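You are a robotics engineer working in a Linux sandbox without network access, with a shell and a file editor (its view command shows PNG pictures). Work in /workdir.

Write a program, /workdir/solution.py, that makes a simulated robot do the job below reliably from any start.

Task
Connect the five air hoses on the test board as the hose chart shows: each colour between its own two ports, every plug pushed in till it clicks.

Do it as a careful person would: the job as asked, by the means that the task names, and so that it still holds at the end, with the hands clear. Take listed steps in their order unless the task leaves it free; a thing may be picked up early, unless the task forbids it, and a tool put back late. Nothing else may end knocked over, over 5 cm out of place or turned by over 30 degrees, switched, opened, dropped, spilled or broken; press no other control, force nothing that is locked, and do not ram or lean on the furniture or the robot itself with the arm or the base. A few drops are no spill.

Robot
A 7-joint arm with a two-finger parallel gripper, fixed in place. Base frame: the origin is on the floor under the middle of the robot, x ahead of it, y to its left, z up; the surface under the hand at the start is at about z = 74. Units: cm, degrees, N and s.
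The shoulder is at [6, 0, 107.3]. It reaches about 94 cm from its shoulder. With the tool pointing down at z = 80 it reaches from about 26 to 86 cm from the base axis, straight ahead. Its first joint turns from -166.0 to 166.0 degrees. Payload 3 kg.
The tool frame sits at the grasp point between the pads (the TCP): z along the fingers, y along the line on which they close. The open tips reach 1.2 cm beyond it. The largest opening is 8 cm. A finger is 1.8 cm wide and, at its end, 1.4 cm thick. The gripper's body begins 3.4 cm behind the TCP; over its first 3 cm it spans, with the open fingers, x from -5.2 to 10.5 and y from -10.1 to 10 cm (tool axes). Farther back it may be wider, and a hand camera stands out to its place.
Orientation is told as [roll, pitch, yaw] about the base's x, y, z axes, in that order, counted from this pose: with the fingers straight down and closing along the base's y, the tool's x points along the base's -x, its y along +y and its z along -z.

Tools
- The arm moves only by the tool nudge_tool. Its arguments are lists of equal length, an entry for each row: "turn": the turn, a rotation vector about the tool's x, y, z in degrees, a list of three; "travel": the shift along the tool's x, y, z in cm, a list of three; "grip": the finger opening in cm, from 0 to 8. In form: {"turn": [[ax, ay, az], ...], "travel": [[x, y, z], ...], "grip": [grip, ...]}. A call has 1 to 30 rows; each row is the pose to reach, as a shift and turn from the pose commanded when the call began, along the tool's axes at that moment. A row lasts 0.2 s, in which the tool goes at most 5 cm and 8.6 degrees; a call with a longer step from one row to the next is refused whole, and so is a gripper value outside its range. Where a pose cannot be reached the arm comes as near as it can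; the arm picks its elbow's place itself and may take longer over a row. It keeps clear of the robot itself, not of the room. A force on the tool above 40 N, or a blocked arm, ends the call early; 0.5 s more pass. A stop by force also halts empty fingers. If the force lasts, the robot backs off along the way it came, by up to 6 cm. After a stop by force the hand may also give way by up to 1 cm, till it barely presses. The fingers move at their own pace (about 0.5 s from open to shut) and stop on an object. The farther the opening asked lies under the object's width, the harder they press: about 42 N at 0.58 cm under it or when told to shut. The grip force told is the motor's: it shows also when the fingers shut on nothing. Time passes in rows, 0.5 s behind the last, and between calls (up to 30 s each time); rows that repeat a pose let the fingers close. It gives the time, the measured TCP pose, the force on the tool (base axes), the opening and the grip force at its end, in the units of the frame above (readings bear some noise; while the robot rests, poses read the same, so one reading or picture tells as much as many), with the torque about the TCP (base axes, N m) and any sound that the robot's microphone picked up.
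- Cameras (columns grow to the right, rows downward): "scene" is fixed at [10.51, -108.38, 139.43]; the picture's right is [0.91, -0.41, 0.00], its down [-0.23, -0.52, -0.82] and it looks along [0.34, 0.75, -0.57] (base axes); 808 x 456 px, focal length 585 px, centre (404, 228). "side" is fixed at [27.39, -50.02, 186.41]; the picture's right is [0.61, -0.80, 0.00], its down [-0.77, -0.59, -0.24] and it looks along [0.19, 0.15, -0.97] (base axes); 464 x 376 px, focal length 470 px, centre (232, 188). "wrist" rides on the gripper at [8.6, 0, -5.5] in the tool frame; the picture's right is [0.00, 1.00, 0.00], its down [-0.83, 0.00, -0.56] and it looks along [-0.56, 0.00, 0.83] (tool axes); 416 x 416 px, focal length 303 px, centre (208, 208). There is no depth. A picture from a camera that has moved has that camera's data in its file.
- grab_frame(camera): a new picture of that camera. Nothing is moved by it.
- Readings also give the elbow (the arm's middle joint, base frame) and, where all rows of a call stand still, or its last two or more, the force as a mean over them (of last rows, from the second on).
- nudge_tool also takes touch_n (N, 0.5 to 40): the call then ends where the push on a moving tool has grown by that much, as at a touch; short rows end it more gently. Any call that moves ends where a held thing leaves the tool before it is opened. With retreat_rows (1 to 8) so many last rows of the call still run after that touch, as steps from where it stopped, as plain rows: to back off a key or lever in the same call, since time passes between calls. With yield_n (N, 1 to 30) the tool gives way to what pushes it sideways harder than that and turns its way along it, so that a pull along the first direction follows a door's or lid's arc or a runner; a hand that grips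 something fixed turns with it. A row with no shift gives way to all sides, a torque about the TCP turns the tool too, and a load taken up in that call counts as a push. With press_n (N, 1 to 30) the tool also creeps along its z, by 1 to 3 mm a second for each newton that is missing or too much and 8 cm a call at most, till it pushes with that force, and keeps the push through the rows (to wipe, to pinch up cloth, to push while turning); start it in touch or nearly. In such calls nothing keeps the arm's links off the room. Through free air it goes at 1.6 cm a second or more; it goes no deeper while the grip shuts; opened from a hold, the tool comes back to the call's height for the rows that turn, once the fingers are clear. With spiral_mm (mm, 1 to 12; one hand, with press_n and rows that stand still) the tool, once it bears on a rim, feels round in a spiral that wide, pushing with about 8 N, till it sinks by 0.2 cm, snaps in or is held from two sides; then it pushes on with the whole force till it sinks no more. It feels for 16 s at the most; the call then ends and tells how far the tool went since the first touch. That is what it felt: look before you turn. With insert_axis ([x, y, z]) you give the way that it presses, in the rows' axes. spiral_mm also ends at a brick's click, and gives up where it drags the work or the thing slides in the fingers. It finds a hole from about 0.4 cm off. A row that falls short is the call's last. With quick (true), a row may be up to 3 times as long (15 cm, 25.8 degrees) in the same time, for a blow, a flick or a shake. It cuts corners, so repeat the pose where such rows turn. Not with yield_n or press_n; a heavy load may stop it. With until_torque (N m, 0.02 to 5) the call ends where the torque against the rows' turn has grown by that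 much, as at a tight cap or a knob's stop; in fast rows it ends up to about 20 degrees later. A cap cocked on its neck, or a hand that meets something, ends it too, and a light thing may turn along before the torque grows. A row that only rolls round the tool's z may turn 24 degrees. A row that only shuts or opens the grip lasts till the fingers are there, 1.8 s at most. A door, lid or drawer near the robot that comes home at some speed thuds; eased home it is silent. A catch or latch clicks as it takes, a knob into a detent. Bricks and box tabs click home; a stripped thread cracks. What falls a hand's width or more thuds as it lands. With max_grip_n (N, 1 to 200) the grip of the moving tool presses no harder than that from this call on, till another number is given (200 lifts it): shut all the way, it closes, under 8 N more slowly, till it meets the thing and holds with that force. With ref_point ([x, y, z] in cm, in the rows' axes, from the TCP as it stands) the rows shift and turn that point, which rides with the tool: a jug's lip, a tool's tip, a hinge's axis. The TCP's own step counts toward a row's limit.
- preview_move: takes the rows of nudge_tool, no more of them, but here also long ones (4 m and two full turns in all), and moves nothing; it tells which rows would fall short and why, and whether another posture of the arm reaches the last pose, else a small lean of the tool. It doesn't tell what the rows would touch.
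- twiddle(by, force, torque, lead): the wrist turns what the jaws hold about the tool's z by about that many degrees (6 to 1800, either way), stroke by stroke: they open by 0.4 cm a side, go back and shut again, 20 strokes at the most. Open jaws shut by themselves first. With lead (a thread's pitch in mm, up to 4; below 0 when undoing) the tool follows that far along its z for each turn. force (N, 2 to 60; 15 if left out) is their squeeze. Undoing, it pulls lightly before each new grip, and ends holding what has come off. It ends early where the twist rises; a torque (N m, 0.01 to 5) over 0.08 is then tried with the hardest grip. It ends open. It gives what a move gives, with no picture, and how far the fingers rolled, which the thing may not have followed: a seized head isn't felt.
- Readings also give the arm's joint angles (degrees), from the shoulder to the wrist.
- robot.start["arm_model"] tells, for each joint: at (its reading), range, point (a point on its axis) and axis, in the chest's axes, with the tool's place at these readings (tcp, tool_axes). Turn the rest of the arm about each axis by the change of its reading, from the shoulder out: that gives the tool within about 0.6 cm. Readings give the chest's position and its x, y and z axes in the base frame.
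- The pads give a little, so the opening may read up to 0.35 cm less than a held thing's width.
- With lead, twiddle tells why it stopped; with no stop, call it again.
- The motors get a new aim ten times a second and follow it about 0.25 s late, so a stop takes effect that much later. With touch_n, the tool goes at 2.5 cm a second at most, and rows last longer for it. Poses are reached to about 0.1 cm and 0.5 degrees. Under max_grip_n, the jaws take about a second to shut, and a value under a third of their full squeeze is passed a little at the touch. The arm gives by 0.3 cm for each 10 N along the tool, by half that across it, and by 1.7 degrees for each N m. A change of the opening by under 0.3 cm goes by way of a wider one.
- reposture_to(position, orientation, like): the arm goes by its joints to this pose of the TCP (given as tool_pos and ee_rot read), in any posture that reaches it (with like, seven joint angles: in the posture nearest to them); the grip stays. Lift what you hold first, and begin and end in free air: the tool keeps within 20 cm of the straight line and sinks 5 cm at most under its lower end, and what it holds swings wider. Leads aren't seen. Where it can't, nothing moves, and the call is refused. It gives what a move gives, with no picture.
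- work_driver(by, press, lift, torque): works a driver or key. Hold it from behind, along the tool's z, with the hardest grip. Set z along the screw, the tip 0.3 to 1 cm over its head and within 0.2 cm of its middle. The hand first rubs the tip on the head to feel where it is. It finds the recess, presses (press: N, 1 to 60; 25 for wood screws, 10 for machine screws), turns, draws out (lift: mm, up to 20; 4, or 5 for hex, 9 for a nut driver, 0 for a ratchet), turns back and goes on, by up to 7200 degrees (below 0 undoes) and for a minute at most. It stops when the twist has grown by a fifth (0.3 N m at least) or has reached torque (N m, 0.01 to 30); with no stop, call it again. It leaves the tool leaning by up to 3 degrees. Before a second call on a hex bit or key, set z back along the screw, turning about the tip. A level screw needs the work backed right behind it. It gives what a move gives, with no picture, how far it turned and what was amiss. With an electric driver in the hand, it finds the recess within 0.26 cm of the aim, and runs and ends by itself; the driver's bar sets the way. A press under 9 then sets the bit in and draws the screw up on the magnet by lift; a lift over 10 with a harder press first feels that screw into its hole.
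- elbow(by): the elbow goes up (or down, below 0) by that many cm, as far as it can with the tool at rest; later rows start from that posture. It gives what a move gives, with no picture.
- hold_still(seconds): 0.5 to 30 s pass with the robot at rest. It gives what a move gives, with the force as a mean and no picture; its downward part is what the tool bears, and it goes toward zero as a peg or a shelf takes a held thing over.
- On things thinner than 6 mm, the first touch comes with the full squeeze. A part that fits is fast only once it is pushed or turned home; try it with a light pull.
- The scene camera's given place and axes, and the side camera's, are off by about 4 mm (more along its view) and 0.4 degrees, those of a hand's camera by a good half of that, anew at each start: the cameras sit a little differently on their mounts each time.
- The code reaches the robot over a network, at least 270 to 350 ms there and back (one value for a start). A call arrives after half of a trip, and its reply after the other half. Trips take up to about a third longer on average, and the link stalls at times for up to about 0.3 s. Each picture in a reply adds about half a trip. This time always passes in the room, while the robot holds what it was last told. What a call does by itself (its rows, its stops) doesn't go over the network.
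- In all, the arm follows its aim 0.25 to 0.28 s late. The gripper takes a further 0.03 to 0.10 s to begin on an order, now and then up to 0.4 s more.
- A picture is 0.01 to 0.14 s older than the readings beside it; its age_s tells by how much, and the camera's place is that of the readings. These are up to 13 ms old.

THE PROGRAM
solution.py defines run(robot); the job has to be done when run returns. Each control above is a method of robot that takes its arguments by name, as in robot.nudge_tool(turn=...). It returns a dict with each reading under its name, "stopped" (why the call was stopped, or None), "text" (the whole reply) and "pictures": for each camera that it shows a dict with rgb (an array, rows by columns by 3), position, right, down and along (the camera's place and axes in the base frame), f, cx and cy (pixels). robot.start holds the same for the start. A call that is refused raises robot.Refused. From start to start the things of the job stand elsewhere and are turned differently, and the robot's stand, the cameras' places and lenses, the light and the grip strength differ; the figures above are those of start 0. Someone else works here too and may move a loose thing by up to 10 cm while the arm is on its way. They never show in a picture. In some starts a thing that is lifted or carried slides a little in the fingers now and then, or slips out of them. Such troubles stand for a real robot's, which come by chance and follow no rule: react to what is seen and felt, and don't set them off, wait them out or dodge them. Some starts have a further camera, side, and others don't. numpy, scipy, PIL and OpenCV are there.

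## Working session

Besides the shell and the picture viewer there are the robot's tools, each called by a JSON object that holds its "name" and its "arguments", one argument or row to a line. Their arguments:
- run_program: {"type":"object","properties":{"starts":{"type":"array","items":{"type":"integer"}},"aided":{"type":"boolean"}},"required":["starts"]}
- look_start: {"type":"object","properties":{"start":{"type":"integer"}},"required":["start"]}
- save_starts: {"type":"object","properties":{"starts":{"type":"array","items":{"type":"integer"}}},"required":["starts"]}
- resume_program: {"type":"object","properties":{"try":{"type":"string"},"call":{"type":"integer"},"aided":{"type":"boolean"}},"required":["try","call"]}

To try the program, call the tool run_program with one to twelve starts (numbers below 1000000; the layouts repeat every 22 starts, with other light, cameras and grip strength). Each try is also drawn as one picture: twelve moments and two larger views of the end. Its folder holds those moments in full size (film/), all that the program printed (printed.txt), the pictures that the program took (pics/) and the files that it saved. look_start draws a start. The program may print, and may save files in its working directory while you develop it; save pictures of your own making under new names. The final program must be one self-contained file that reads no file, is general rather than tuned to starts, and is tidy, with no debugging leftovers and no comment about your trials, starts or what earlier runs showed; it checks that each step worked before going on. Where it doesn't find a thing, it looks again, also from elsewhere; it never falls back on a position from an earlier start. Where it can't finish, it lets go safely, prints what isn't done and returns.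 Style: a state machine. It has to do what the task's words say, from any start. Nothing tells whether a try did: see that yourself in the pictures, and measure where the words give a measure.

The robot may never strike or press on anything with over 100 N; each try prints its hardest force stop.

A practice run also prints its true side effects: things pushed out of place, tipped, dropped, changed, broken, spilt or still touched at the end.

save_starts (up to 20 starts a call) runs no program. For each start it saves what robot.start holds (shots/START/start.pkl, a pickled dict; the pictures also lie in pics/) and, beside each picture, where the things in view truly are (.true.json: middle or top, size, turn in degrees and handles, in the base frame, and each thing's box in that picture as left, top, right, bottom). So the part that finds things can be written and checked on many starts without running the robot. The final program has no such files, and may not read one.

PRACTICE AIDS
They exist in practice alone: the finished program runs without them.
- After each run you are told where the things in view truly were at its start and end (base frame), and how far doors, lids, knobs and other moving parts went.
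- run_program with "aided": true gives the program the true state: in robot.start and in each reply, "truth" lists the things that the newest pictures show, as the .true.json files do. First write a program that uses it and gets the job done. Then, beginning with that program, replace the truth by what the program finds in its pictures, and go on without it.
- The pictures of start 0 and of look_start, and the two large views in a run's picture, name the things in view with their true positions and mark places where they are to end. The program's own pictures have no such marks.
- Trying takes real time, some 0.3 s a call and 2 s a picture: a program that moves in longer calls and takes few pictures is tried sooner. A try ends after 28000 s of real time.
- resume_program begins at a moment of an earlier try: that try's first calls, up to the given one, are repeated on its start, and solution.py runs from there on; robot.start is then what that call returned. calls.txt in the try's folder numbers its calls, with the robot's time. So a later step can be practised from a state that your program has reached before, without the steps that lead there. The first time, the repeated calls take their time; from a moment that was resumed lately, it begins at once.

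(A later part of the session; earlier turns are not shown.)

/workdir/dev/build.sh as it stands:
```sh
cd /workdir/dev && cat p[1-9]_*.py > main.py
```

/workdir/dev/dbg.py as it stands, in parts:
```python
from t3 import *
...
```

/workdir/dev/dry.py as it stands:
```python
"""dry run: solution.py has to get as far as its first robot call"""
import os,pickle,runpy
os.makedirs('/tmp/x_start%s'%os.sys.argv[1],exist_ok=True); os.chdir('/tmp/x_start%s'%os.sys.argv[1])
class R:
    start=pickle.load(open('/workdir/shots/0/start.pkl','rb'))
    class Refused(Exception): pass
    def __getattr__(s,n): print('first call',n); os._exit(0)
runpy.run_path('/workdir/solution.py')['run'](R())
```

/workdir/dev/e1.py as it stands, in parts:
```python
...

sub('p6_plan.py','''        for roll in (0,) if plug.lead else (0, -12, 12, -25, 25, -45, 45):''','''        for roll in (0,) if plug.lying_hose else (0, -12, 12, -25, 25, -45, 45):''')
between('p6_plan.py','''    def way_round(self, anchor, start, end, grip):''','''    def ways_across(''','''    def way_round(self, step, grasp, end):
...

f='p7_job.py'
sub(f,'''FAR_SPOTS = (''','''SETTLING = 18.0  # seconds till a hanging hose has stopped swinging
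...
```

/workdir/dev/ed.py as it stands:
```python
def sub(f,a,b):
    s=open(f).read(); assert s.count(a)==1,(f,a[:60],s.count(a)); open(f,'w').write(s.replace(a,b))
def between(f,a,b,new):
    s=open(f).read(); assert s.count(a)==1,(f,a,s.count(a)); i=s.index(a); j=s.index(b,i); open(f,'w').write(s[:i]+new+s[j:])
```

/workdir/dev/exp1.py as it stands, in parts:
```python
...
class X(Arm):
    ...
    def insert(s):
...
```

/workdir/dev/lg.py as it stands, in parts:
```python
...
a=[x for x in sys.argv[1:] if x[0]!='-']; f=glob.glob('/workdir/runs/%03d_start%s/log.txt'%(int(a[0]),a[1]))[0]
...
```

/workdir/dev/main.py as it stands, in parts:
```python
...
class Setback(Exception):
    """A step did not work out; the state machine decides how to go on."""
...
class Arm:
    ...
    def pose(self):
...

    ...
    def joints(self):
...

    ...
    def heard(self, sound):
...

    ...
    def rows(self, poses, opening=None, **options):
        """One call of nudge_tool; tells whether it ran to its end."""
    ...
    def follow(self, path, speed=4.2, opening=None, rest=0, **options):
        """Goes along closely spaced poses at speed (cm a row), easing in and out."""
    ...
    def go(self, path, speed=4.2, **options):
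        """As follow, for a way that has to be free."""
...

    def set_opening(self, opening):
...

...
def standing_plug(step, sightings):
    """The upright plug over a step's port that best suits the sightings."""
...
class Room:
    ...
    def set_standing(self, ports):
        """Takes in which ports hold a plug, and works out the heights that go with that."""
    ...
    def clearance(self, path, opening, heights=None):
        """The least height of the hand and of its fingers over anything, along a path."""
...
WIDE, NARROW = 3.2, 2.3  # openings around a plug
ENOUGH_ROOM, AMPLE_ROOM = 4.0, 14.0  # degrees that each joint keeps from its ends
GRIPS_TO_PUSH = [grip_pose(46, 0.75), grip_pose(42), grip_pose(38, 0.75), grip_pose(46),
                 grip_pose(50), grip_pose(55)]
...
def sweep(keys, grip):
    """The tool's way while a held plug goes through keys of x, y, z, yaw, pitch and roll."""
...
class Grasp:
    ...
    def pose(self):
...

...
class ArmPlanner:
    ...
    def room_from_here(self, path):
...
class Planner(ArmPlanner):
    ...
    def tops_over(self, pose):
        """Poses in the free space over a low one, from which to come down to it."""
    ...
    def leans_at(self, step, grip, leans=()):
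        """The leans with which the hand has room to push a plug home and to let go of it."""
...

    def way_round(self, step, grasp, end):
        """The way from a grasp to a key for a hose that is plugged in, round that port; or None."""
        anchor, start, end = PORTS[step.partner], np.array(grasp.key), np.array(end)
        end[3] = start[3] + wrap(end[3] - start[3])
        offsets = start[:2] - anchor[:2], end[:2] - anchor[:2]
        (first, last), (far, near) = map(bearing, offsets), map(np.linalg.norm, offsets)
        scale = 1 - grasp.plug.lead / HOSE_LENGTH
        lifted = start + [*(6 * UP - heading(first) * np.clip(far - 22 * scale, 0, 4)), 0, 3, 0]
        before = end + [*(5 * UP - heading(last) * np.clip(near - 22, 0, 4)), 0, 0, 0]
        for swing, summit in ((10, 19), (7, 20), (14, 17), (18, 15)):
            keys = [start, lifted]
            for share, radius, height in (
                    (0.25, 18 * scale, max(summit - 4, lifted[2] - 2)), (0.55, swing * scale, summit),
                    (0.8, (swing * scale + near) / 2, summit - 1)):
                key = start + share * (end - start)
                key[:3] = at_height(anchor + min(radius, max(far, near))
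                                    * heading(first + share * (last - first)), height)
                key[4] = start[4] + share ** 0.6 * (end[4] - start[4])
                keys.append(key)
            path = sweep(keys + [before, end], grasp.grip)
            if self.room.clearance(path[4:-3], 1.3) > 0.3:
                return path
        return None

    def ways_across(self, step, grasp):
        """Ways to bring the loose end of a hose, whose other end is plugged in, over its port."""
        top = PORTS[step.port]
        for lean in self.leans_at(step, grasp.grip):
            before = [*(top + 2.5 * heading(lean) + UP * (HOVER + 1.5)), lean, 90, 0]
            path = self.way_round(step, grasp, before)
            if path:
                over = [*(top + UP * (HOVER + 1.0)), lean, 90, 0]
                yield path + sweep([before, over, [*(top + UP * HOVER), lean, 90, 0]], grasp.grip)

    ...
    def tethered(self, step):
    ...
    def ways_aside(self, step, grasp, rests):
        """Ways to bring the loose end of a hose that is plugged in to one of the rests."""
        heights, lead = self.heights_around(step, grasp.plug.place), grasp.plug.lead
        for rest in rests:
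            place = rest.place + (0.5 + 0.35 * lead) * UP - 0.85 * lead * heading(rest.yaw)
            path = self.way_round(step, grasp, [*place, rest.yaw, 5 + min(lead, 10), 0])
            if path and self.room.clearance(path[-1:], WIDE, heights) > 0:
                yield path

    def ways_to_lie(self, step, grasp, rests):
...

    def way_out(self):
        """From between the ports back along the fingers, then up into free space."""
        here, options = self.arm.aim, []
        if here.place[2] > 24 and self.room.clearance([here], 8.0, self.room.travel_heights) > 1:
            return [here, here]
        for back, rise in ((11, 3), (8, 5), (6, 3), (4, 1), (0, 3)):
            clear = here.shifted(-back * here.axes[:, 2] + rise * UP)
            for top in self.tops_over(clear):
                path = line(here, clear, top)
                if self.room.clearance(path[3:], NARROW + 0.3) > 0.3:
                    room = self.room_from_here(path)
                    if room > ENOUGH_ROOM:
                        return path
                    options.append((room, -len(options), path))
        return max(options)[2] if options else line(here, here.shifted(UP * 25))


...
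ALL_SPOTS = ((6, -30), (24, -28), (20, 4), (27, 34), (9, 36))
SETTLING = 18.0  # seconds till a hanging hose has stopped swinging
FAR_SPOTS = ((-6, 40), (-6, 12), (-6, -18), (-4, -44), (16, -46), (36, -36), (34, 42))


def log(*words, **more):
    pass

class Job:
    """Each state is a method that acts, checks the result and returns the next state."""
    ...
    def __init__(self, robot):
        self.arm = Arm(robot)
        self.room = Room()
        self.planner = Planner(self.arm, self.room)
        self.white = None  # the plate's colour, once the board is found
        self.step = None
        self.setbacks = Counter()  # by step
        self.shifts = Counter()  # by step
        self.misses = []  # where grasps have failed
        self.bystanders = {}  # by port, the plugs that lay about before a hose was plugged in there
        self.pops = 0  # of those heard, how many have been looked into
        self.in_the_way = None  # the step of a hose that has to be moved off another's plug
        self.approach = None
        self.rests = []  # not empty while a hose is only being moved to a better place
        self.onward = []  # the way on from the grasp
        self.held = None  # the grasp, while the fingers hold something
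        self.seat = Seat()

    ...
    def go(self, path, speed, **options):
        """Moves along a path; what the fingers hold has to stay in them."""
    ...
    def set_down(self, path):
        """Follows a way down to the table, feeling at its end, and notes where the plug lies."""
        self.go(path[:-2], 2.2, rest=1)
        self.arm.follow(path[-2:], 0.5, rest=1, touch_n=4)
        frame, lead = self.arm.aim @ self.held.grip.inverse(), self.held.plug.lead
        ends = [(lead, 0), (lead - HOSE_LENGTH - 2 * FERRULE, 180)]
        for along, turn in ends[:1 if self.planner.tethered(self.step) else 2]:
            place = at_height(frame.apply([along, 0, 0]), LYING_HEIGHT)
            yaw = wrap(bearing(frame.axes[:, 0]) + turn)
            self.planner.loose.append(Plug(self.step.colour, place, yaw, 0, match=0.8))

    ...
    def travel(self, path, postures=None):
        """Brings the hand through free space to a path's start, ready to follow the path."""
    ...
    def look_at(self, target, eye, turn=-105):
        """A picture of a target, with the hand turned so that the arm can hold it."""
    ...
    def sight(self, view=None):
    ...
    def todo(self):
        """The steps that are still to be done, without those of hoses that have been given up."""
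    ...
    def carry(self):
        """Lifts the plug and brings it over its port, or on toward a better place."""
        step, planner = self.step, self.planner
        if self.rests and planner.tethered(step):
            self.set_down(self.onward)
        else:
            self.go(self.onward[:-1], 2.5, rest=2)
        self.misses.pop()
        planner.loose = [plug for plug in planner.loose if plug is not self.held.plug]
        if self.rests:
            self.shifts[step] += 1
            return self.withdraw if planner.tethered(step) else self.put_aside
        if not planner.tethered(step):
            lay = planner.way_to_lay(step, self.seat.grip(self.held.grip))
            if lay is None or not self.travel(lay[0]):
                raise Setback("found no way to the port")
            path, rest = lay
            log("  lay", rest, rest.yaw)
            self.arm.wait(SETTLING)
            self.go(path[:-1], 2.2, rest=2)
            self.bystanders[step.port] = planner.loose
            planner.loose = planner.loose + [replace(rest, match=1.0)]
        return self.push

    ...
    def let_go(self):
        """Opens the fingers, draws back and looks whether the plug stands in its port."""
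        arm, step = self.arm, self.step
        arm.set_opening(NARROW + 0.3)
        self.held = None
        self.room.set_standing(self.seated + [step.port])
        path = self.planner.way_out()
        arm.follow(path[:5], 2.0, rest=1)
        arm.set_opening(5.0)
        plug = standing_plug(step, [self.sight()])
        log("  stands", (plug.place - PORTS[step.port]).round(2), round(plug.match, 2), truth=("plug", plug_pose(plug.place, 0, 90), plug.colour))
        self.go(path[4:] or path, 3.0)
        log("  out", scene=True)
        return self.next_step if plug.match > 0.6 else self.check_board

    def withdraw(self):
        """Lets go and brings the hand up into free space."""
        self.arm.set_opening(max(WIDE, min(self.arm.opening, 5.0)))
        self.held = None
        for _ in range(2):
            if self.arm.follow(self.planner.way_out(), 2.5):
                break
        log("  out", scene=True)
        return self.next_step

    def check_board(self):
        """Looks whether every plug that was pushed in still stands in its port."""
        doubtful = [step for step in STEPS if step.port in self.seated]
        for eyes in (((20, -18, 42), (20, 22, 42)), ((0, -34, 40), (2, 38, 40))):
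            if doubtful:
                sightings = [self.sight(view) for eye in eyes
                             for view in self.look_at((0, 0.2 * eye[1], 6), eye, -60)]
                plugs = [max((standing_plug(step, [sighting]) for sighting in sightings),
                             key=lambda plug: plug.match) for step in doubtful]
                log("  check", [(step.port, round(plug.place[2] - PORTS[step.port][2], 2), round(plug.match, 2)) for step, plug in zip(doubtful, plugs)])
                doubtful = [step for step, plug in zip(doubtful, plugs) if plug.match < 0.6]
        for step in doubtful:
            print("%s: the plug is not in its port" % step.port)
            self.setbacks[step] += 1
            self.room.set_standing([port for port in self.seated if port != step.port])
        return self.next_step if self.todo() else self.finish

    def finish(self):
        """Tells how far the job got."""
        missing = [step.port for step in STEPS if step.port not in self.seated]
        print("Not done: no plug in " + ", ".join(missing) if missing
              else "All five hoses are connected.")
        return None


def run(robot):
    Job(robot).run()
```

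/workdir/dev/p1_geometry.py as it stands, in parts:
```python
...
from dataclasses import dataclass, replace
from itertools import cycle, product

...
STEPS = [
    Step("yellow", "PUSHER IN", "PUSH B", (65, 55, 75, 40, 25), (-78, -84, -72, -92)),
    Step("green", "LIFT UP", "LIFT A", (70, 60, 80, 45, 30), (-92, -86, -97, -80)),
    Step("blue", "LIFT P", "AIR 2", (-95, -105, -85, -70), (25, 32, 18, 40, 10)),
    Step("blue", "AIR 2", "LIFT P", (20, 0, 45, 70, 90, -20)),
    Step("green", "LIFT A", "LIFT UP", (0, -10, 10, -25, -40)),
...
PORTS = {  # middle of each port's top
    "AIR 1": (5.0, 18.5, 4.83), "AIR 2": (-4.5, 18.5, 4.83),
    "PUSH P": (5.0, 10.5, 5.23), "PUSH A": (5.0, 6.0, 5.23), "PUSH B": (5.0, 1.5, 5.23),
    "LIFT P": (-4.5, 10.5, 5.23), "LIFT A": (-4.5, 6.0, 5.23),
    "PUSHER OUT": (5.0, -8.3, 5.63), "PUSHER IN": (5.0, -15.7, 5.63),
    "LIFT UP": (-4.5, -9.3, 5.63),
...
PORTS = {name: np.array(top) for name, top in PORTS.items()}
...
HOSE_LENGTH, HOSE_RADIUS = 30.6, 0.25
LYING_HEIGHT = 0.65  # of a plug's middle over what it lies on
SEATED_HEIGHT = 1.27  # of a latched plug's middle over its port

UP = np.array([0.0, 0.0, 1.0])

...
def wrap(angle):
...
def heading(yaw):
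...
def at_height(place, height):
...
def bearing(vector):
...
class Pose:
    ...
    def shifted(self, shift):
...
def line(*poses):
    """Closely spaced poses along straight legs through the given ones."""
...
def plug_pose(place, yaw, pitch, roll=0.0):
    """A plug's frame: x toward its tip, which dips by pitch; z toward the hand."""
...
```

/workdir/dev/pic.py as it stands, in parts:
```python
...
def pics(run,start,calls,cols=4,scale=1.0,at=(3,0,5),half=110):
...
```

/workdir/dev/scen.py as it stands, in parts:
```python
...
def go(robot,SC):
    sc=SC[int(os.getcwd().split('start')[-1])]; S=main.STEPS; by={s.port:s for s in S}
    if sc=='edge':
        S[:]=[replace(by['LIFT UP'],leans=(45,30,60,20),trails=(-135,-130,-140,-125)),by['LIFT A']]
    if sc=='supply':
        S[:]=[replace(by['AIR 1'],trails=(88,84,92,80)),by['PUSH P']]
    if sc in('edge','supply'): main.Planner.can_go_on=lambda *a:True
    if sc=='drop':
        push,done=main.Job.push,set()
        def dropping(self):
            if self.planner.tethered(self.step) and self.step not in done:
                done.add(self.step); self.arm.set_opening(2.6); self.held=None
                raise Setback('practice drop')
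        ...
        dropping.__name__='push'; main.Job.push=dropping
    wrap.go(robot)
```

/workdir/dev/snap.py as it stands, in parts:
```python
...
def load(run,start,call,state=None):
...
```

```bash
cd /workdir/dev; export OMP_NUM_THREADS=1; cat > /tmp/e.py <<'EOF'
from ed import *
f='p6_plan.py'
between(f,"    def way_round(self, step, grasp, end):","    def ways_across(",'''    def way_round(self, step, grasp, end, high=False):
        """The way from a grasp to a key for a hose that is plugged in, round that port; or None.

        A high way leads nearly over the port, so that the hose cannot wrap round another one.
        """
        anchor, start, end = PORTS[step.partner], np.array(grasp.key), np.array(end)
        end[3] = start[3] + wrap(end[3] - start[3])
        offsets = start[:2] - anchor[:2], end[:2] - anchor[:2]
        (first, last), (far, near) = map(bearing, offsets), map(np.linalg.norm, offsets)
        scale = 1 - grasp.plug.lead / HOSE_LENGTH
        lifted = start + [*(6 * UP - heading(first) * np.clip(far - 22 * scale, 0, 4)), 0, 3, 0]
        before = end + [*(5 * UP - heading(last) * np.clip(near - 22, 0, 4)), 0, 0, 0]
        arcs = [((0.25, 18 * scale, max(summit - 4, lifted[2] - 2)), (0.55, swing * scale, summit),
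                 (0.8, (swing * scale + near) / 2, summit - 1))
                for swing, summit in ((10, 19), (7, 20), (14, 17), (18, 15))]
        if high:
            arcs = [[(share, radius * scale, 10 + rise * scale)
                     for share, radius, rise in ((0.1, 14, 10), (0.5, 4, 17), (0.9, 14, 10))]]
        for arc in arcs:
            keys = [start, lifted]
            for share, radius, height in arc:
                key = start + share * (end - start)
                key[:3] = at_height(anchor + min(radius, max(far, near))
                                    * heading(first + share * (last - first)), height)
                key[4] = start[4] + share ** 0.6 * (end[4] - start[4])
                keys.append(key)
            path = sweep(keys + [before, end], grasp.grip)
            if self.room.clearance(path[4:-3], 1.3) > 0.3:
                return path
        return None

''')
sub(f,'''        for rest in rests:
            place = rest.place + (0.5 + 0.35 * lead) * UP - 0.85 * lead * heading(rest.yaw)
            path = self.way_round(step, grasp, [*place, rest.yaw, 5 + min(lead, 10), 0])
''','''        for rest in rests:
            place = rest.place + (0.5 + 0.35 * lead) * UP - 0.85 * lead * heading(rest.yaw)
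            turn = wrap(bearing(grasp.plug.place - PORTS[step.partner]) - rest.yaw)
            path = self.way_round(step, grasp, [*place, rest.yaw, 5 + min(lead, 10), 0],
                                  high=abs(turn) > 50)
''')
between(f,"    def way_out(self):","        if here.place[2] > 24",'''    def ways_out(self, pose):
        """Ways from between the ports back along the fingers, then up into free space."""
        for back, rise in ((11, 3), (8, 5), (6, 3), (4, 1), (0, 3)):
            clear = pose.shifted(-back * pose.axes[:, 2] + rise * UP)
            for top in self.tops_over(clear):
                path = line(pose, clear, top)
                if self.room.clearance(path[3:], NARROW + 0.3) > 0.3:
                    yield path

    def way_out(self):
        """The way into free space that the arm can best follow as it stands."""
        here, options = self.arm.aim, []
''')
sub(f,'''        for back, rise in ((11, 3), (8, 5), (6, 3), (4, 1), (0, 3)):
            clear = here.shifted(-back * here.axes[:, 2] + rise * UP)
            for top in self.tops_over(clear):
                path = line(here, clear, top)
                if self.room.clearance(path[3:], NARROW + 0.3) > 0.3:
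                    room = self.room_from_here(path)
                    if room > ENOUGH_ROOM:
                        return path
                    options.append((room, -len(options), path))
        return max(options)[2] if options else line(here, here.shifted(UP * 25))
''','''        for path in self.ways_out(here):
            room = self.room_from_here(path)
            if room > ENOUGH_ROOM:
                return path
            options.append((room, -len(options), path))
        return max(options)[2] if options else line(here, here.shifted(UP * 25))

    def way_to_press(self, step):
        """The way down to a plug that stands loosely in its port, or None."""
        standing, middle = self.room.standing, PORTS[step.port] + UP * LOOSE_HEIGHT
        self.room.set_standing([port for port in standing if port != step.port])
        ways = (path[::-1] for grip in GRIPS_TO_PUSH[:3] for lean in self.leans_at(step, grip)
                for path in islice(self.ways_out(plug_pose(middle, lean, 90) @ grip), 4))
        way = next(filter(self.postures_for, ways), None)
        self.room.set_standing(standing)
        return way
''')
sub('p1_geometry.py',"import cycle, product","import cycle, islice, product")
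sub('p1_geometry.py',"SEATED_HEIGHT = 1.27  # of a latched plug's middle over its port\n","SEATED_HEIGHT = 1.27  # of a latched plug's middle over its port\nLOOSE_HEIGHT = 1.72  # the same, of a plug that only stands on the latch\n")
f='p7_job.py'
sub(f,"SETTLING = 18.0  # seconds till a hanging hose has stopped swinging\n","")
sub(f,"(36, -36), (34, 42))\n","(36, -36), (34, 42))\nBOARD_EYES = ((0, -34, 40), (20, -18, 42), (20, 22, 42), (2, 38, 40))\nSETTLING = 18.0  # seconds till a hanging hose has stopped swinging\nTUG = 7.0  # N: a hose that pulls this hard is caught on something\n")
sub(f,"        self.pops = 0  # of those heard, how many have been looked into\n","        self.pops = 0  # of those heard, how many have been looked into\n        self.unlatched = []  # the steps whose plugs stand loosely in their ports\n")
sub(f,"        self.go(path[:-2], 2.2, rest=1)\n","        self.go(path[:-2], 2.2, rest=1, touch_n=TUG)\n")
sub(f,'''        if self.rests and planner.tethered(step):
            self.set_down(self.onward)
        else:
''','''        if self.rests and planner.tethered(step):
            self.set_down(self.onward)
        elif planner.tethered(step):
            self.go(self.onward[:-1], 2.5, rest=2, touch_n=TUG)
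        else:
''')
sub(f,"        self.room.set_standing(self.seated + [step.port])\n","        self.room.set_standing({*self.seated, step.port})\n")
between(f,"    def withdraw(self):","    def finish(self):",'''    def withdraw(self):
        """Lets go and brings the hand up into free space."""
        arm = self.arm
        if arm.width > 0.08:  # shut and empty fingers stay shut, so that they catch no hose
            arm.set_opening(np.clip(arm.opening, WIDE, 5.0))
        self.held = None
        for _ in range(4):
            if arm.follow(self.planner.way_out(), 2.5, touch_n=TUG):
                break
            if self.room.clearance([arm.aim], 8.0) > 0:
                arm.set_opening(8.0)
        log("  out", scene=True)
        return self.next_step

    def check_board(self):
        """Looks whether every plug that was pushed in still stands in its port, all the way in."""
        sightings = [self.sight(view) for eye in BOARD_EYES
                     for view in self.look_at((0, 0.2 * eye[1], 6), eye, -60)]
        if not sightings:
            raise Setback("found no place to look from")
        self.unlatched = []
        for step in [step for step in STEPS if step.port in self.seated]:
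            match = max(standing_plug(step, [sighting]).match for sighting in sightings)
            height = standing_plug(step, sightings).place[2] - PORTS[step.port][2]
            log("  check", step.port, round(height, 2), round(match, 2))
            if match < 0.6:
                print("%s: the plug is not in its port" % step.port)
                self.setbacks[step] += 1
                self.room.set_standing([port for port in self.seated if port != step.port])
            elif height > (SEATED_HEIGHT + LOOSE_HEIGHT) / 2:
                print("%s: the plug is not latched" % step.port)
                self.unlatched.append(step)
        for step in self.unlatched:
            if self.setbacks[step] < self.MAX_SETBACKS:
                self.step = step
                self.setbacks[step] += 2
                return self.press_home
        return self.next_step if self.todo() else self.finish

    def press_home(self):
        """Takes hold of a plug that stands loosely in its port and pushes it in again."""
        arm, path = self.arm, self.planner.way_to_press(self.step)
        if path is None or not self.travel(path):
            raise Setback("found no way to the port")
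        self.go(path[:-4], 2.5, opening=5.0, rest=1, touch_n=TUG)
        self.go(path[-4:], 1.0, opening=NARROW + 0.3, rest=1, touch_n=TUG)
        arm.set_opening(0.0)
        if not 0.9 < arm.width < 1.7:
            raise Setback("the fingers do not hold the plug's body")
        arm.rows([arm.aim] * 10, press_n=18, insert_axis=(-UP @ arm.aim.axes).tolist())
        log("  pressed", arm.heard("snap"), arm.width, arm.pose.place - path[-1].place)
        return self.let_go

''')
sub(f,'''        missing = [step.port for step in STEPS if step.port not in self.seated]
        print("Not done: no plug in " + ", ".join(missing) if missing
''','''        missing = [step.port for step in STEPS
                   if step.port not in self.seated or step in self.unlatched]
        print("Not done: no latched plug in " + ", ".join(missing) if missing
''')
EOF
PYTHONPATH=. python /tmp/e.py && sh build.sh && cat > t34.py <<'EOF'
import snap,time,sys
from main import *
for run,s in ((29,19),(29,20),(29,21),(22,0),(22,10),(22,12),(22,13),(22,15)):
    J=snap.load(run,s,9999); J.room.set_standing([st.port for st in STEPS]); out=[]; t=time.time()
    for st in STEPS:
        w=J.planner.way_to_press(st)
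        out.append('%s:%s'%(st.port.replace('PUSHER ','').replace('PUSH ','P').replace('LIFT ','L'), w and round(bearing(w[-1].place-PORTS[st.port]))))
    print(s,' '.join(out),round(time.time()-t,1))
EOF
python t34.py
```

```text
19 IN:-100 LUP:-75 LP:None AIR 2:45 LA:None OUT:0 AIR 1:0 PP:0 PA:0 PB:0 1.4
20 IN:-100 LUP:-75 LP:None AIR 2:90 LA:None OUT:0 AIR 1:0 PP:0 PA:0 PB:0 1.3
21 IN:-100 LUP:-75 LP:100 AIR 2:90 LA:None OUT:0 AIR 1:0 PP:0 PA:0 PB:0 1.2
0 IN:-100 LUP:-75 LP:None AIR 2:45 LA:None OUT:0 AIR 1:0 PP:0 PA:0 PB:0 1.5
10 IN:-100 LUP:-75 LP:None AIR 2:45 LA:None OUT:0 AIR 1:0 PP:0 PA:0 PB:0 1.4
12 IN:-100 LUP:-75 LP:None AIR 2:90 LA:None OUT:0 AIR 1:0 PP:0 PA:0 PB:0 1.2
13 IN:-100 LUP:-75 LP:None AIR 2:45 LA:None OUT:0 AIR 1:0 PP:0 PA:0 PB:0 1.4
15 IN:-100 LUP:-75 LP:None AIR 2:90 LA:None OUT:0 AIR 1:0 PP:0 PA:0 PB:0 1.3
```

```bash
cd /workdir/dev; export OMP_NUM_THREADS=1; cat > /tmp/e.py <<'EOF'
from ed import *
sub('p6_plan.py',"for grip in GRIPS_TO_PUSH[:3] for lean in self.leans_at(step, grip)","for grip in GRIPS_TO_PUSH for lean in self.leans_at(step, grip)")
sub('scen.py',"    wrap.go(robot)",'''    if sc=='pop':
        push,done=main.Job.push,set()
        def popping(self):
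            nxt=push(self); a=self.arm
            if self.step.port in('PUSHER IN','LIFT UP','AIR 2','PUSH A') and self.step not in done:
                done.add(self.step); p=a.pose
                a.follow([p.shifted(main.UP*1.3)],0.3,rest=2); a.follow([p.shifted(main.UP*0.4)],0.2,rest=1,touch_n=2.5); self.pops=a.pops
                main.log('  practice pop',a.pops,a.pose.place-p.place)
            return nxt
        popping.__name__='push'; main.Job.push=popping
    wrap.go(robot)''')
EOF
PYTHONPATH=. python /tmp/e.py && sh build.sh && python t34.py; cat > ../solution.py <<'EOF'
import sys; sys.path.insert(0,'/workdir/dev')
import scen
def run(robot):
    scen.go(robot,{16:'pop',17:'pop',18:'drop',21:'drop'})
EOF
python -u dry.py 16
```

```text
19 IN:-100 LUP:-75 LP:None AIR 2:45 LA:None OUT:0 AIR 1:0 PP:0 PA:0 PB:0 1.9
20 IN:-100 LUP:-75 LP:None AIR 2:90 LA:None OUT:0 AIR 1:0 PP:0 PA:0 PB:0 1.8
21 IN:-100 LUP:-75 LP:100 AIR 2:90 LA:None OUT:0 AIR 1:0 PP:0 PA:0 PB:0 1.5
0 IN:-100 LUP:-75 LP:None AIR 2:45 LA:None OUT:0 AIR 1:0 PP:0 PA:0 PB:0 2.0
10 IN:-100 LUP:-75 LP:None AIR 2:45 LA:None OUT:0 AIR 1:0 PP:0 PA:0 PB:0 1.9
12 IN:-100 LUP:-75 LP:None AIR 2:90 LA:None OUT:0 AIR 1:0 PP:0 PA:0 PB:0 1.6
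13 IN:-100 LUP:-75 LP:None AIR 2:45 LA:None OUT:0 AIR 1:0 PP:0 PA:0 PB:0 1.9
15 IN:-100 LUP:-75 LP:None AIR 2:90 LA:None OUT:0 AIR 1:0 PP:0 PA:0 PB:0 1.8
first call grab_frame
```

{"name": "run_program", "arguments": {
  "starts": [16,17,18,21],
  "aided": true
}}

```text
start 16: the program ran to its end; ended at 2840 s after 1211 calls; force stops 1, the hardest at 47 N; side effects: none; picture: runs/030_start16/film.png
truly, at the start (base frame, cm): blue air hose middle [47.5, -59.7, 74.4]; blue hose plug middle [51.0, -42.6, 74.6], turned -11.0 degrees; blue hose plug middle [44.0, -76.7, 74.6], turned -11.0 degrees; blue air hose middle [55.2, -15.0, 74.4]; blue hose plug middle [55.8, 2.4, 74.6], turned -2.0 degrees; blue hose plug middle [54.6, -32.4, 74.6], turned -2.0 degrees; red air hose middle [53.1, -57.1, 74.4]; red hose plug middle [57.8, -40.3, 74.6], turned -16.0 degrees; red hose plug middle [48.4, -73.8, 74.6], turned -16.0 degrees; yellow air hose middle [52.4, -7.1, 74.4]; yellow hose plug middle [53.3, 10.3, 74.6], turned -3.0 degrees; yellow hose plug middle [51.4, -24.4, 74.6], turned -3.0 degrees; green air hose middle [62.2, -16.0, 74.4]; green hose plug middle [64.6, 1.2, 74.6], turned -8.0 degrees; green hose plug middle [59.9, -33.3, 74.6], turned -8.0 degrees
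truly, at the end (base frame, cm): blue air hose middle [41.6, -16.5, 87.0]; blue hose plug middle [41.5, -24.0, 80.4], turned -85.0 degrees; blue hose plug middle [41.5, -16.0, 80.0], turned -30.0 degrees; blue air hose middle [32.2, -17.9, 89.2]; blue hose plug middle [32.0, -24.0, 80.5], turned 115.0 degrees; blue hose plug middle [32.0, -16.0, 80.0], turned 67.0 degrees; red air hose middle [44.7, -38.2, 85.5]; red hose plug middle [41.5, -28.5, 80.4], turned -118.0 degrees; red hose plug middle [41.5, -42.8, 80.8], turned 103.0 degrees; yellow air hose middle [48.0, -38.1, 81.2]; yellow hose plug middle [35.3, -30.8, 75.9], turned 77.0 degrees; yellow hose plug middle [60.7, -41.6, 75.6], turned -105.0 degrees; green air hose middle [31.4, -54.8, 82.3]; green hose plug middle [31.0, -67.8, 74.7], turned -18.0 degrees; green hose plug middle [32.0, -43.8, 80.8], turned -17.0 degrees
PUSHER IN: the plug is not latched
PUSHER IN: the fingers do not hold the plug's body
PUSHER IN: the plug is not in its port
LIFT UP: the plug is not in its port
AIR 2: the plug is not in its port
AIR 2: cannot get at the blue plug at [ 4.6 35.8  1.1]
LIFT A: cannot get at the green plug at [ -6.4 -31.5   0.6]
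LIFT A: found no green plug that the hand can get at
LIFT A: found no green plug that the hand can get at
LIFT A: found no green plug that the hand can get at
PUSH P: cannot get at the blue plug at [15.1 41.1  0.8]
PUSH A: cannot get at the red plug at [ 18.  -32.6   0.9]
PUSH A: the plug is not in its port
PUSH A: the arm stopped short: stopped in row 9: the force on the tool passed its limit at 47 N (the readings are from after the stop); the commanded pose is now the measured one
PUSHER IN: the plug is not in its port
PUSHER IN: found no yellow plug that the hand can get at
Not done: no latched plug in PUSHER IN, LIFT A, PUSH B

start 17: the program ran to its end; ended at 1371 s after 568 calls; force stops 0; side effects: none; picture: runs/030_start17/film.png
truly, at the start (base frame, cm): blue air hose middle [74.7, 26.5, 74.4]; blue hose plug middle [61.1, 37.4, 74.6], turned 51.0 degrees; blue hose plug middle [88.2, 15.6, 74.6], turned 51.0 degrees; blue air hose middle [46.4, 53.2, 74.4]; blue hose plug middle [38.3, 68.7, 74.6], turned 27.0 degrees; blue hose plug middle [54.4, 37.8, 74.6], turned 27.0 degrees; red air hose middle [75.1, 15.1, 74.4]; red hose plug middle [63.4, 27.9, 74.6], turned 42.0 degrees; red hose plug middle [86.9, 2.3, 74.6], turned 42.0 degrees; yellow air hose middle [39.1, 48.4, 74.4]; yellow hose plug middle [27.5, 61.4, 74.6], turned 42.0 degrees; yellow hose plug middle [50.6, 35.4, 74.6], turned 42.0 degrees; green air hose middle [37.2, 58.9, 74.4]; green hose plug middle [25.0, 71.3, 74.6], turned 45.0 degrees; green hose plug middle [49.4, 46.4, 74.7], turned 45.0 degrees
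truly, at the end (base frame, cm): blue air hose middle [33.8, 39.3, 86.6]; blue hose plug middle [39.2, 33.6, 80.4], turned -74.0 degrees; blue hose plug middle [33.6, 39.2, 80.0], turned 15.0 degrees; blue air hose middle [28.3, 31.4, 89.0]; blue hose plug middle [26.9, 32.5, 80.0], turned -55.0 degrees; blue hose plug middle [32.5, 26.8, 80.4], turned -20.0 degrees; red air hose middle [50.7, 24.2, 84.0]; red hose plug middle [42.5, 30.3, 80.4], turned -95.0 degrees; red hose plug middle [52.5, 20.3, 80.8], turned 135.0 degrees; yellow air hose middle [55.1, 21.1, 85.0]; yellow hose plug middle [45.6, 27.2, 80.4], turned 13.0 degrees; yellow hose plug middle [57.7, 15.1, 80.8], turned 52.0 degrees; green air hose middle [45.0, 19.2, 86.0]; green hose plug middle [35.8, 23.7, 80.5], turned 25.0 degrees; green hose plug middle [46.5, 12.9, 80.8], turned 89.0 degrees
PUSHER IN: the plug is not in its port
LIFT UP: the plug is not in its port
AIR 2: the plug is not in its port
PUSH A: the plug is not in its port
All five hoses are connected.

start 18: the program ran to its end; ended at 2010 s after 937 calls; force stops 2, the hardest at 59 N; side effects: none; picture: runs/030_start18/film.png
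truly, at the start (base frame, cm): blue air hose middle [49.3, 56.5, 74.4]; blue hose plug middle [31.9, 56.0, 74.7], turned 88.0 degrees; blue hose plug middle [66.7, 56.8, 74.6], turned 91.0 degrees; blue air hose middle [8.7, 69.9, 74.4]; blue hose plug middle [-7.7, 75.3, 74.6], turned 65.0 degrees; blue hose plug middle [25.9, 67.8, 74.6], turned 88.0 degrees; red air hose middle [37.6, 55.6, 74.4]; red hose plug middle [20.6, 59.4, 74.6], turned 78.0 degrees; red hose plug middle [54.5, 51.7, 74.6], turned 77.0 degrees; yellow air hose middle [5.2, 53.0, 74.6]; yellow hose plug middle [-11.6, 50.3, 74.7], turned 93.0 degrees; yellow hose plug middle [22.2, 54.6, 74.7], turned 88.0 degrees; green air hose middle [1.6, 67.0, 74.4]; green hose plug middle [-15.7, 68.7, 74.6], turned 85.0 degrees; green hose plug middle [18.8, 65.1, 74.6], turned 83.0 degrees
truly, at the end (base frame, cm): blue air hose middle [49.3, 57.2, 74.4]; blue hose plug middle [31.9, 58.5, 74.6], turned 83.0 degrees; blue hose plug middle [66.7, 56.7, 74.6], turned 90.0 degrees; blue air hose middle [8.5, 57.4, 74.9]; blue hose plug middle [-3.9, 56.9, 74.7], turned 54.0 degrees; blue hose plug middle [7.7, 59.5, 74.9], turned 137.0 degrees; red air hose middle [24.5, 46.6, 86.7]; red hose plug middle [18.5, 46.6, 80.4], turned -89.0 degrees; red hose plug middle [32.7, 46.5, 80.8], turned 165.0 degrees; yellow air hose middle [5.0, 54.0, 75.0]; yellow hose plug middle [-11.1, 52.2, 75.0], turned 61.0 degrees; yellow hose plug middle [21.5, 56.5, 74.6], turned 91.0 degrees; green air hose middle [28.1, 39.5, 85.5]; green hose plug middle [33.8, 36.9, 80.8], turned 11.0 degrees; green hose plug middle [18.5, 37.0, 80.4], turned 59.0 degrees
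PUSHER IN: the arm stopped short: stopped in row 8: the held thing left the tool; the commanded pose is now the measured one
PUSHER IN: the arm stopped short: stopped in row 8: the held thing left the tool; the commanded pose is now the measured one
PUSHER IN: cannot get at the yellow plug at [13.4  2.7  0.6]
PUSHER IN: the arm stopped short: stopped in row 5: the force on the tool passed its limit at 59 N (the readings are from after the stop); the commanded pose is now the measured one
PUSHER IN: the arm stopped short: stopped in row 3: the force on the tool passed its limit at 46 N (the readings are from after the stop); the commanded pose is now the measured one
PUSHER IN: the fingers missed the yellow hose at [10.5 30.   0.2]
PUSHER IN: the arm stopped short: stopped in row 10: the held thing left the tool; the commanded pose is now the measured one
LIFT UP: the arm stopped short: out of reach
AIR 2: practice drop
AIR 2: cannot get at the blue plug at [ 0.  21.9  2.7]
AIR 2: cannot get at the blue plug at [ 1.8 20.9  1.9]
AIR 2: cannot get at the blue plug at [ 0.6 18.6  3.9]
AIR 2: cannot get at the blue plug at [ 0.  18.2  3.3]
AIR 2: found no way for the arm
AIR 2: cannot get at the blue plug at [15.2 28.3  0.6]
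LIFT P: the plug is not in its port
LIFT A: practice drop
PUSH A: practice drop
Not done: no latched plug in PUSHER IN, LIFT P, AIR 2, AIR 1, PUSH P, PUSH B

start 21: the program ran to its end; ended at 1506 s after 666 calls; force stops 2, the hardest at 101 N; side effects: test hose0 b on the floor; picture: runs/030_start21/film.png
truly, at the start (base frame, cm): blue air hose middle [60.5, 24.0, 74.4]; blue hose plug middle [49.0, 37.1, 74.6], turned 41.0 degrees; blue hose plug middle [72.0, 11.0, 74.6], turned 41.0 degrees; blue air hose middle [29.2, 62.5, 74.4]; blue hose plug middle [16.5, 74.4, 74.6], turned 47.0 degrees; blue hose plug middle [41.9, 50.6, 74.6], turned 47.0 degrees; red air hose middle [69.7, 24.6, 74.4]; red hose plug middle [58.3, 37.7, 74.6], turned 41.0 degrees; red hose plug middle [81.1, 11.5, 74.6], turned 41.0 degrees; yellow air hose middle [27.4, 55.7, 74.4]; yellow hose plug middle [13.3, 65.9, 74.6], turned 54.0 degrees; yellow hose plug middle [41.5, 45.5, 74.6], turned 54.0 degrees; green air hose middle [44.8, 60.0, 74.4]; green hose plug middle [36.8, 75.5, 74.6], turned 27.0 degrees; green hose plug middle [52.8, 44.6, 74.6], turned 27.0 degrees
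truly, at the end (base frame, cm): blue air hose middle [-5.0, 31.8, 3.1]; blue hose plug middle [-4.1, 17.3, 5.3], turned 51.0 degrees; blue hose plug middle [5.8, 42.8, 0.7], turned 105.0 degrees; blue air hose middle [21.6, 38.5, 89.0]; blue hose plug middle [19.8, 39.6, 80.0], turned -53.0 degrees; blue hose plug middle [25.5, 33.9, 80.4], turned -18.0 degrees; red air hose middle [43.6, 30.9, 84.1]; red hose plug middle [35.4, 37.4, 80.4], turned -119.0 degrees; red hose plug middle [45.5, 27.3, 80.8], turned 137.0 degrees; yellow air hose middle [46.5, 27.7, 88.1]; yellow hose plug middle [50.7, 22.1, 80.8], turned -39.0 degrees; yellow hose plug middle [38.6, 34.3, 80.4], turned 102.0 degrees; green air hose middle [33.5, 25.4, 85.1]; green hose plug middle [39.4, 19.9, 80.8], turned -33.0 degrees; green hose plug middle [28.6, 30.8, 80.4], turned 164.0 degrees
AIR 2: practice drop
LIFT A: practice drop
PUSH P: practice drop
PUSH P: the arm stopped short: stopped in row 15: the force on the tool passed its limit at 44 N (the readings are from after the stop); the commanded pose is now the measured one
AIR 1: the plug is not in its port
AIR 1: the arm stopped short: stopped in row 9: the force on the tool passed its limit at 101 N (the readings are from after the stop); the commanded pose is now the measured one
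AIR 1: found no blue plug that the hand can get at
AIR 1: found no blue plug that the hand can get at
AIR 1: found no blue plug that the hand can get at
PUSH A: practice drop
PUSH B: practice drop
Not done: no latched plug in AIR 1, PUSH P
```

```bash
cd /workdir/dev; export OMP_NUM_THREADS=1; python lg.py 30 21 350 470 -a | grep -v "swing\|^ *\[[0-9]*\] *out$" | cut -c1-210 | head -70
```

```text
[356] check PUSHER IN 1.13 0.93
[356] check LIFT UP 1.21 0.91
[356] check LIFT P 1.12 0.88
[356] check AIR 2 1.17 0.85
[356] check LIFT A 1.2 0.93
[356] check PUSHER OUT 1.19 0.93
[356] check AIR 1 2.09 0.07
[356] == next_step 894.7 None
[356] == find_plug 894.7 AIR 1
[362] loose ['r [ 17.8 -31.6 1. ] -39 8 0.94']
[362] plan [] None []
 [363 nudge_tool t=908.6] ['stopped in row 9: the force on the tool passed its limit at 101 N
[364] SETBACK the arm stopped short: stopped in row 9: the force on the tool passed its limit at 101 N
[364] == withdraw 908.6 AIR 1
 [366 nudge_tool t=912.0] ["stopped in row 2: the force on the tool changed by as much as was asked; the commanded pose now lies on the row's line, as far along as the tool got"]
[369] == next_step 914.9 AIR 1
[369] == find_plug 914.9 AIR 1
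 [382 nudge_tool t=931.5] ['heard: thud']
 [383 nudge_tool t=932.5] ['heard: thud, thud']
[384] loose ['y [ 6.2 -43.2 1. ] -75 11 0.95', 'r [ 16.9 -32. 0.9] -41 7 0.96']
[384] plan [] None []
[405] loose ['y [ 6.1 -43.3 0.9] -76 12 0.95', 'r [ 16.8 -32. 0.9] -41 11 0.95']
[405] plan [] None []
[405] == find_hose 963.1 AIR 1
[406] SETBACK found no blue plug that the hand can get at
[406] == withdraw 963.1 AIR 1
[409] == next_step 969.4 AIR 1
[409] == find_plug 969.4 AIR 1
[424] loose ['y [ 6.2 -43.3 0.9] -75 11 0.95', 'r [ 16.9 -32. 0.9] -41 7 0.96']
[424] plan [] None []
[445] loose ['y [ 6.1 -43.3 0.9] -76 12 0.95', 'r [ 16.9 -32. 0.9] -41 10 0.95']
[445] plan [] None []
[445] == find_hose 1019.9 AIR 1
[446] SETBACK found no blue plug that the hand can get at
[446] == withdraw 1019.9 AIR 1
[449] == next_step 1025.6 AIR 1
[449] == find_plug 1025.6 AIR 1
[464] loose ['y [ 6.2 -43.3 0.9] -75 10 0.96', 'r [ 16.9 -32. 0.6] -41 0 0.96']
[464] plan [] None []
```

```bash
cd /workdir/dev; export OMP_NUM_THREADS=1; python lg.py 30 21 325 350 -a | cut -c1-210 | grep -v "check " | head -40; cat > t35.py <<'EOF'
import dbg,snap,sys
from main import *
np.set_printoptions(suppress=True,precision=1,linewidth=190)
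run,s,lo,hi=map(int,sys.argv[1:5]); L=dbg.load(run,s); J=snap.load(run,s,hi); a=J.arm
for c in range(lo,hi+1):
    n,kw,o=L[c]
    if 'tool_pos' not in o: print(c,n,'refused'); continue
    if n=='grab_frame': print(c,'pic',kw['camera']); continue
    a.reply=o; p=a.pose
    print(c,n[:5],len(kw.get('turn',[])),p.place,'z',p.axes[:,2],'w %.2f'%a.width,'F',a.force,a.joints.round(),(o['stopped'] or '')[:50],[r for r in o['text'].splitlines() if r.startswith('heard')] or '')
EOF
python t35.py 30 21 336 368
```

```text
[327] close [15.68 42.13 0.65] 38.4 0.0 0.97 0.0 True | [ 0.01 -0.06 0.08]
[327] grasp 6.66 0.0 0 50.0 [-0.45 0. 0.96] [ 0. -1. 0.] 3.2
[327] == take 821.9 PUSH P
[329] down 0.07 [1. 0.1 0.1]
[330] width 1.35 30.4
[331] held 0.04 -0.01 1.35 | [0.01 0.01 0. ]
[331] == carry 828.7 PUSH P
[332] == push 851.5 PUSH P
[334] SETBACK practice drop
[334] == withdraw 853.1 PUSH P
 [336 nudge_tool t=867.1] ["stopped in row 12: the force on the tool changed by as much as was asked; the commanded pose now lies on the row's line, as far along as the tool got"]
[339] out
[339] == next_step 870.2 PUSH P
[339] == find_plug 870.2 PUSH P
 [340 nudge_tool t=874.4] ['heard: pop', 'stopped in row 15: the force on the tool passed its limit at 44 N
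[341] SETBACK the arm stopped short: stopped in row 15: the force on the tool passed its limit at 44 N
[341] == withdraw 874.4 PUSH P
[344] out
[344] == next_step 877.7 PUSH P
[344] == check_board 877.7 None
336 nudge 13 [14.3 10.7 32.8] z [-0.8  0.  -0.7] w 3.19 F [-0.6  0.3 -3.7] [  47.   44.   10.   55.    3.  130. -166.] stopped in row 12: the force on the tool changed b 
337 nudge 3 [14.3 10.6 32.8] z [-0.8  0.  -0.6] w 7.92 F [-0.5  0.1 -1.5] [  47.   45.   10.   53.    3.  131. -166.]  
338 nudge 2 [14.3 10.6 32.8] z [-0.8  0.  -0.6] w 7.92 F [-0.1  0.4 -1.5] [  47.   45.   10.   53.    3.  131. -166.]  
339 grab_frame refused
340 nudge 15 [ 7.8 36.5 35.6] z [ 0.1 -0.5 -0.9] w 7.92 F [-2.4  0.  -0.3] [ 78.  21.  12.  86. -26.  90. -65.] stopped in row 15: the force on the tool passed it ['heard: pop']
341 grab_frame refused
342 nudge 3 [ 8.1 36.1 35.4] z [ 0.1 -0.5 -0.9] w 4.97 F [ 0.2  0.7 -1.7] [ 78.  21.  12.  87. -27.  90. -66.]  
343 nudge 2 [ 8.1 36.1 35.4] z [ 0.1 -0.5 -0.9] w 4.97 F [-0.2  0.5 -1.4] [ 78.  21.  12.  87. -27.  90. -66.]  
344 grab_frame refused
345 nudge 16 [ -1.4 -25.3  35.6] z [ 0.2  0.1 -1. ] w 4.96 F [ 1.9  0.4 -1. ] [  57.  -23.  -45.  135.   -4.   54. -140.]  
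346 nudge 1 [ -1.8 -25.2  35. ] z [ 0.2  0.1 -1. ] w 7.95 F [ 0.6  0.4 -0.5] [  57.  -24.  -45.  136.   -4.   52. -140.]  
347 grab_frame refused
348 nudge 7 [ 14.7 -11.3  36. ] z [-0.3 -0.2 -0.9] w 7.95 F [-0.5 -1.9 -1.4] [  64.   14.  -29.   96.   -8.   84. -124.]  
349 nudge 1 [ 14.8 -11.5  36.2] z [-0.3 -0.2 -0.9] w 7.95 F [-0.4 -0.8 -1.7] [  64.   14.  -29.   96.   -7.   84. -124.]  
350 grab_frame refused
351 nudge 9 [12.9 21.3 34.5] z [-0.  -0.8 -0.6] w 7.95 F [ 2.2 -2.5 -0.4] [  92.   25.  -16.   88.  -34.   98. -103.]  
352 nudge 1 [12.8 21.3 34.5] z [-0.  -0.8 -0.6] w 7.96 F [ 0.4 -1.6 -1. ] [  92.   25.  -15.   88.  -34.   98. -103.]  
353 grab_frame refused
354 nudge 6 [-1.5 33.8 31.2] z [ 0.4 -0.8 -0.4] w 7.96 F [ 0.6 -2.3 -0.2] [110.  19.  -8. 107. -50. 100. -79.]  
355 nudge 1 [-1.5 33.8 31.2] z [ 0.4 -0.8 -0.4] w 7.96 F [ 0.4 -1.3 -0.7] [110.  19.  -8. 107. -50.  99. -79.]  
356 grab_frame refused
357 nudge 12 [11.  -0.5 37.8] z [-0.2 -0.5 -0.8] w 7.96 F [-0.5 -2.1 -1.3] [ 87.   6. -34. 106. -26.  87. -56.]  
358 nudge 1 [10.7 -0.1 37.6] z [-0.2 -0.5 -0.8] w 7.95 F [-1.3 -2.3 -0.3] [ 88.   5. -34. 107. -27.  86. -56.]  
359 grab_frame refused
360 nudge 4 [20.5  0.3 37.5] z [-0.2 -0.5 -0.8] w 7.96 F [-0.  -1.3 -2.1] [ 80.  25. -32.  84. -18.  88. -64.]  
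361 nudge 1 [20.8 -0.3 37.7] z [-0.2 -0.5 -0.8] w 8.00 F [-1.  -2.1 -0.9] [ 79.  25. -32.  83. -18.  88. -66.]  
362 grab_frame refused
363 nudge 9 [ 10.1 -27.7  38.1] z [-0.4 -0.4 -0.8] w 7.98 F [-0.8 -0.3  0. ] [ 64.  19. -44.  94. -18.  85. -64.] stopped in row 9: the force on the tool passed its 
364 grab_frame refused
365 nudge 3 [ 10.2 -27.6  38.1] z [-0.4 -0.4 -0.8] w 4.98 F [-0.4 -0.7 -0.7] [ 64.  19. -44.  94. -18.  85. -64.]  
366 nudge 2 [ 10.1 -27.6  38.1] z [-0.4 -0.4 -0.8] w 4.98 F [-1.2  0.5 -1.2] [ 64.  19. -44.  94. -18.  85. -63.] stopped in row 2: the force on the tool changed by 
367 nudge 3 [ 10.1 -27.6  38.1] z [-0.4 -0.4 -0.8] w 7.96 F [-0.4 -0.5 -0.1] [ 64.  19. -44.  94. -18.  85. -63.]  
368 nudge 2 [ 10.1 -27.6  38.1] z [-0.4 -0.4 -0.8] w 7.96 F [-0.9 -0.6 -0.3] [ 64.  19. -44.  94. -18.  85. -63.]  
```

```bash
cd /workdir/dev; export OMP_NUM_THREADS=1; python -c "
import pic
pic.pics(30,21,[333,339,344,347,353,359,362,364],at=(8,10,20),half=130)"
```

```text
(no output)
```

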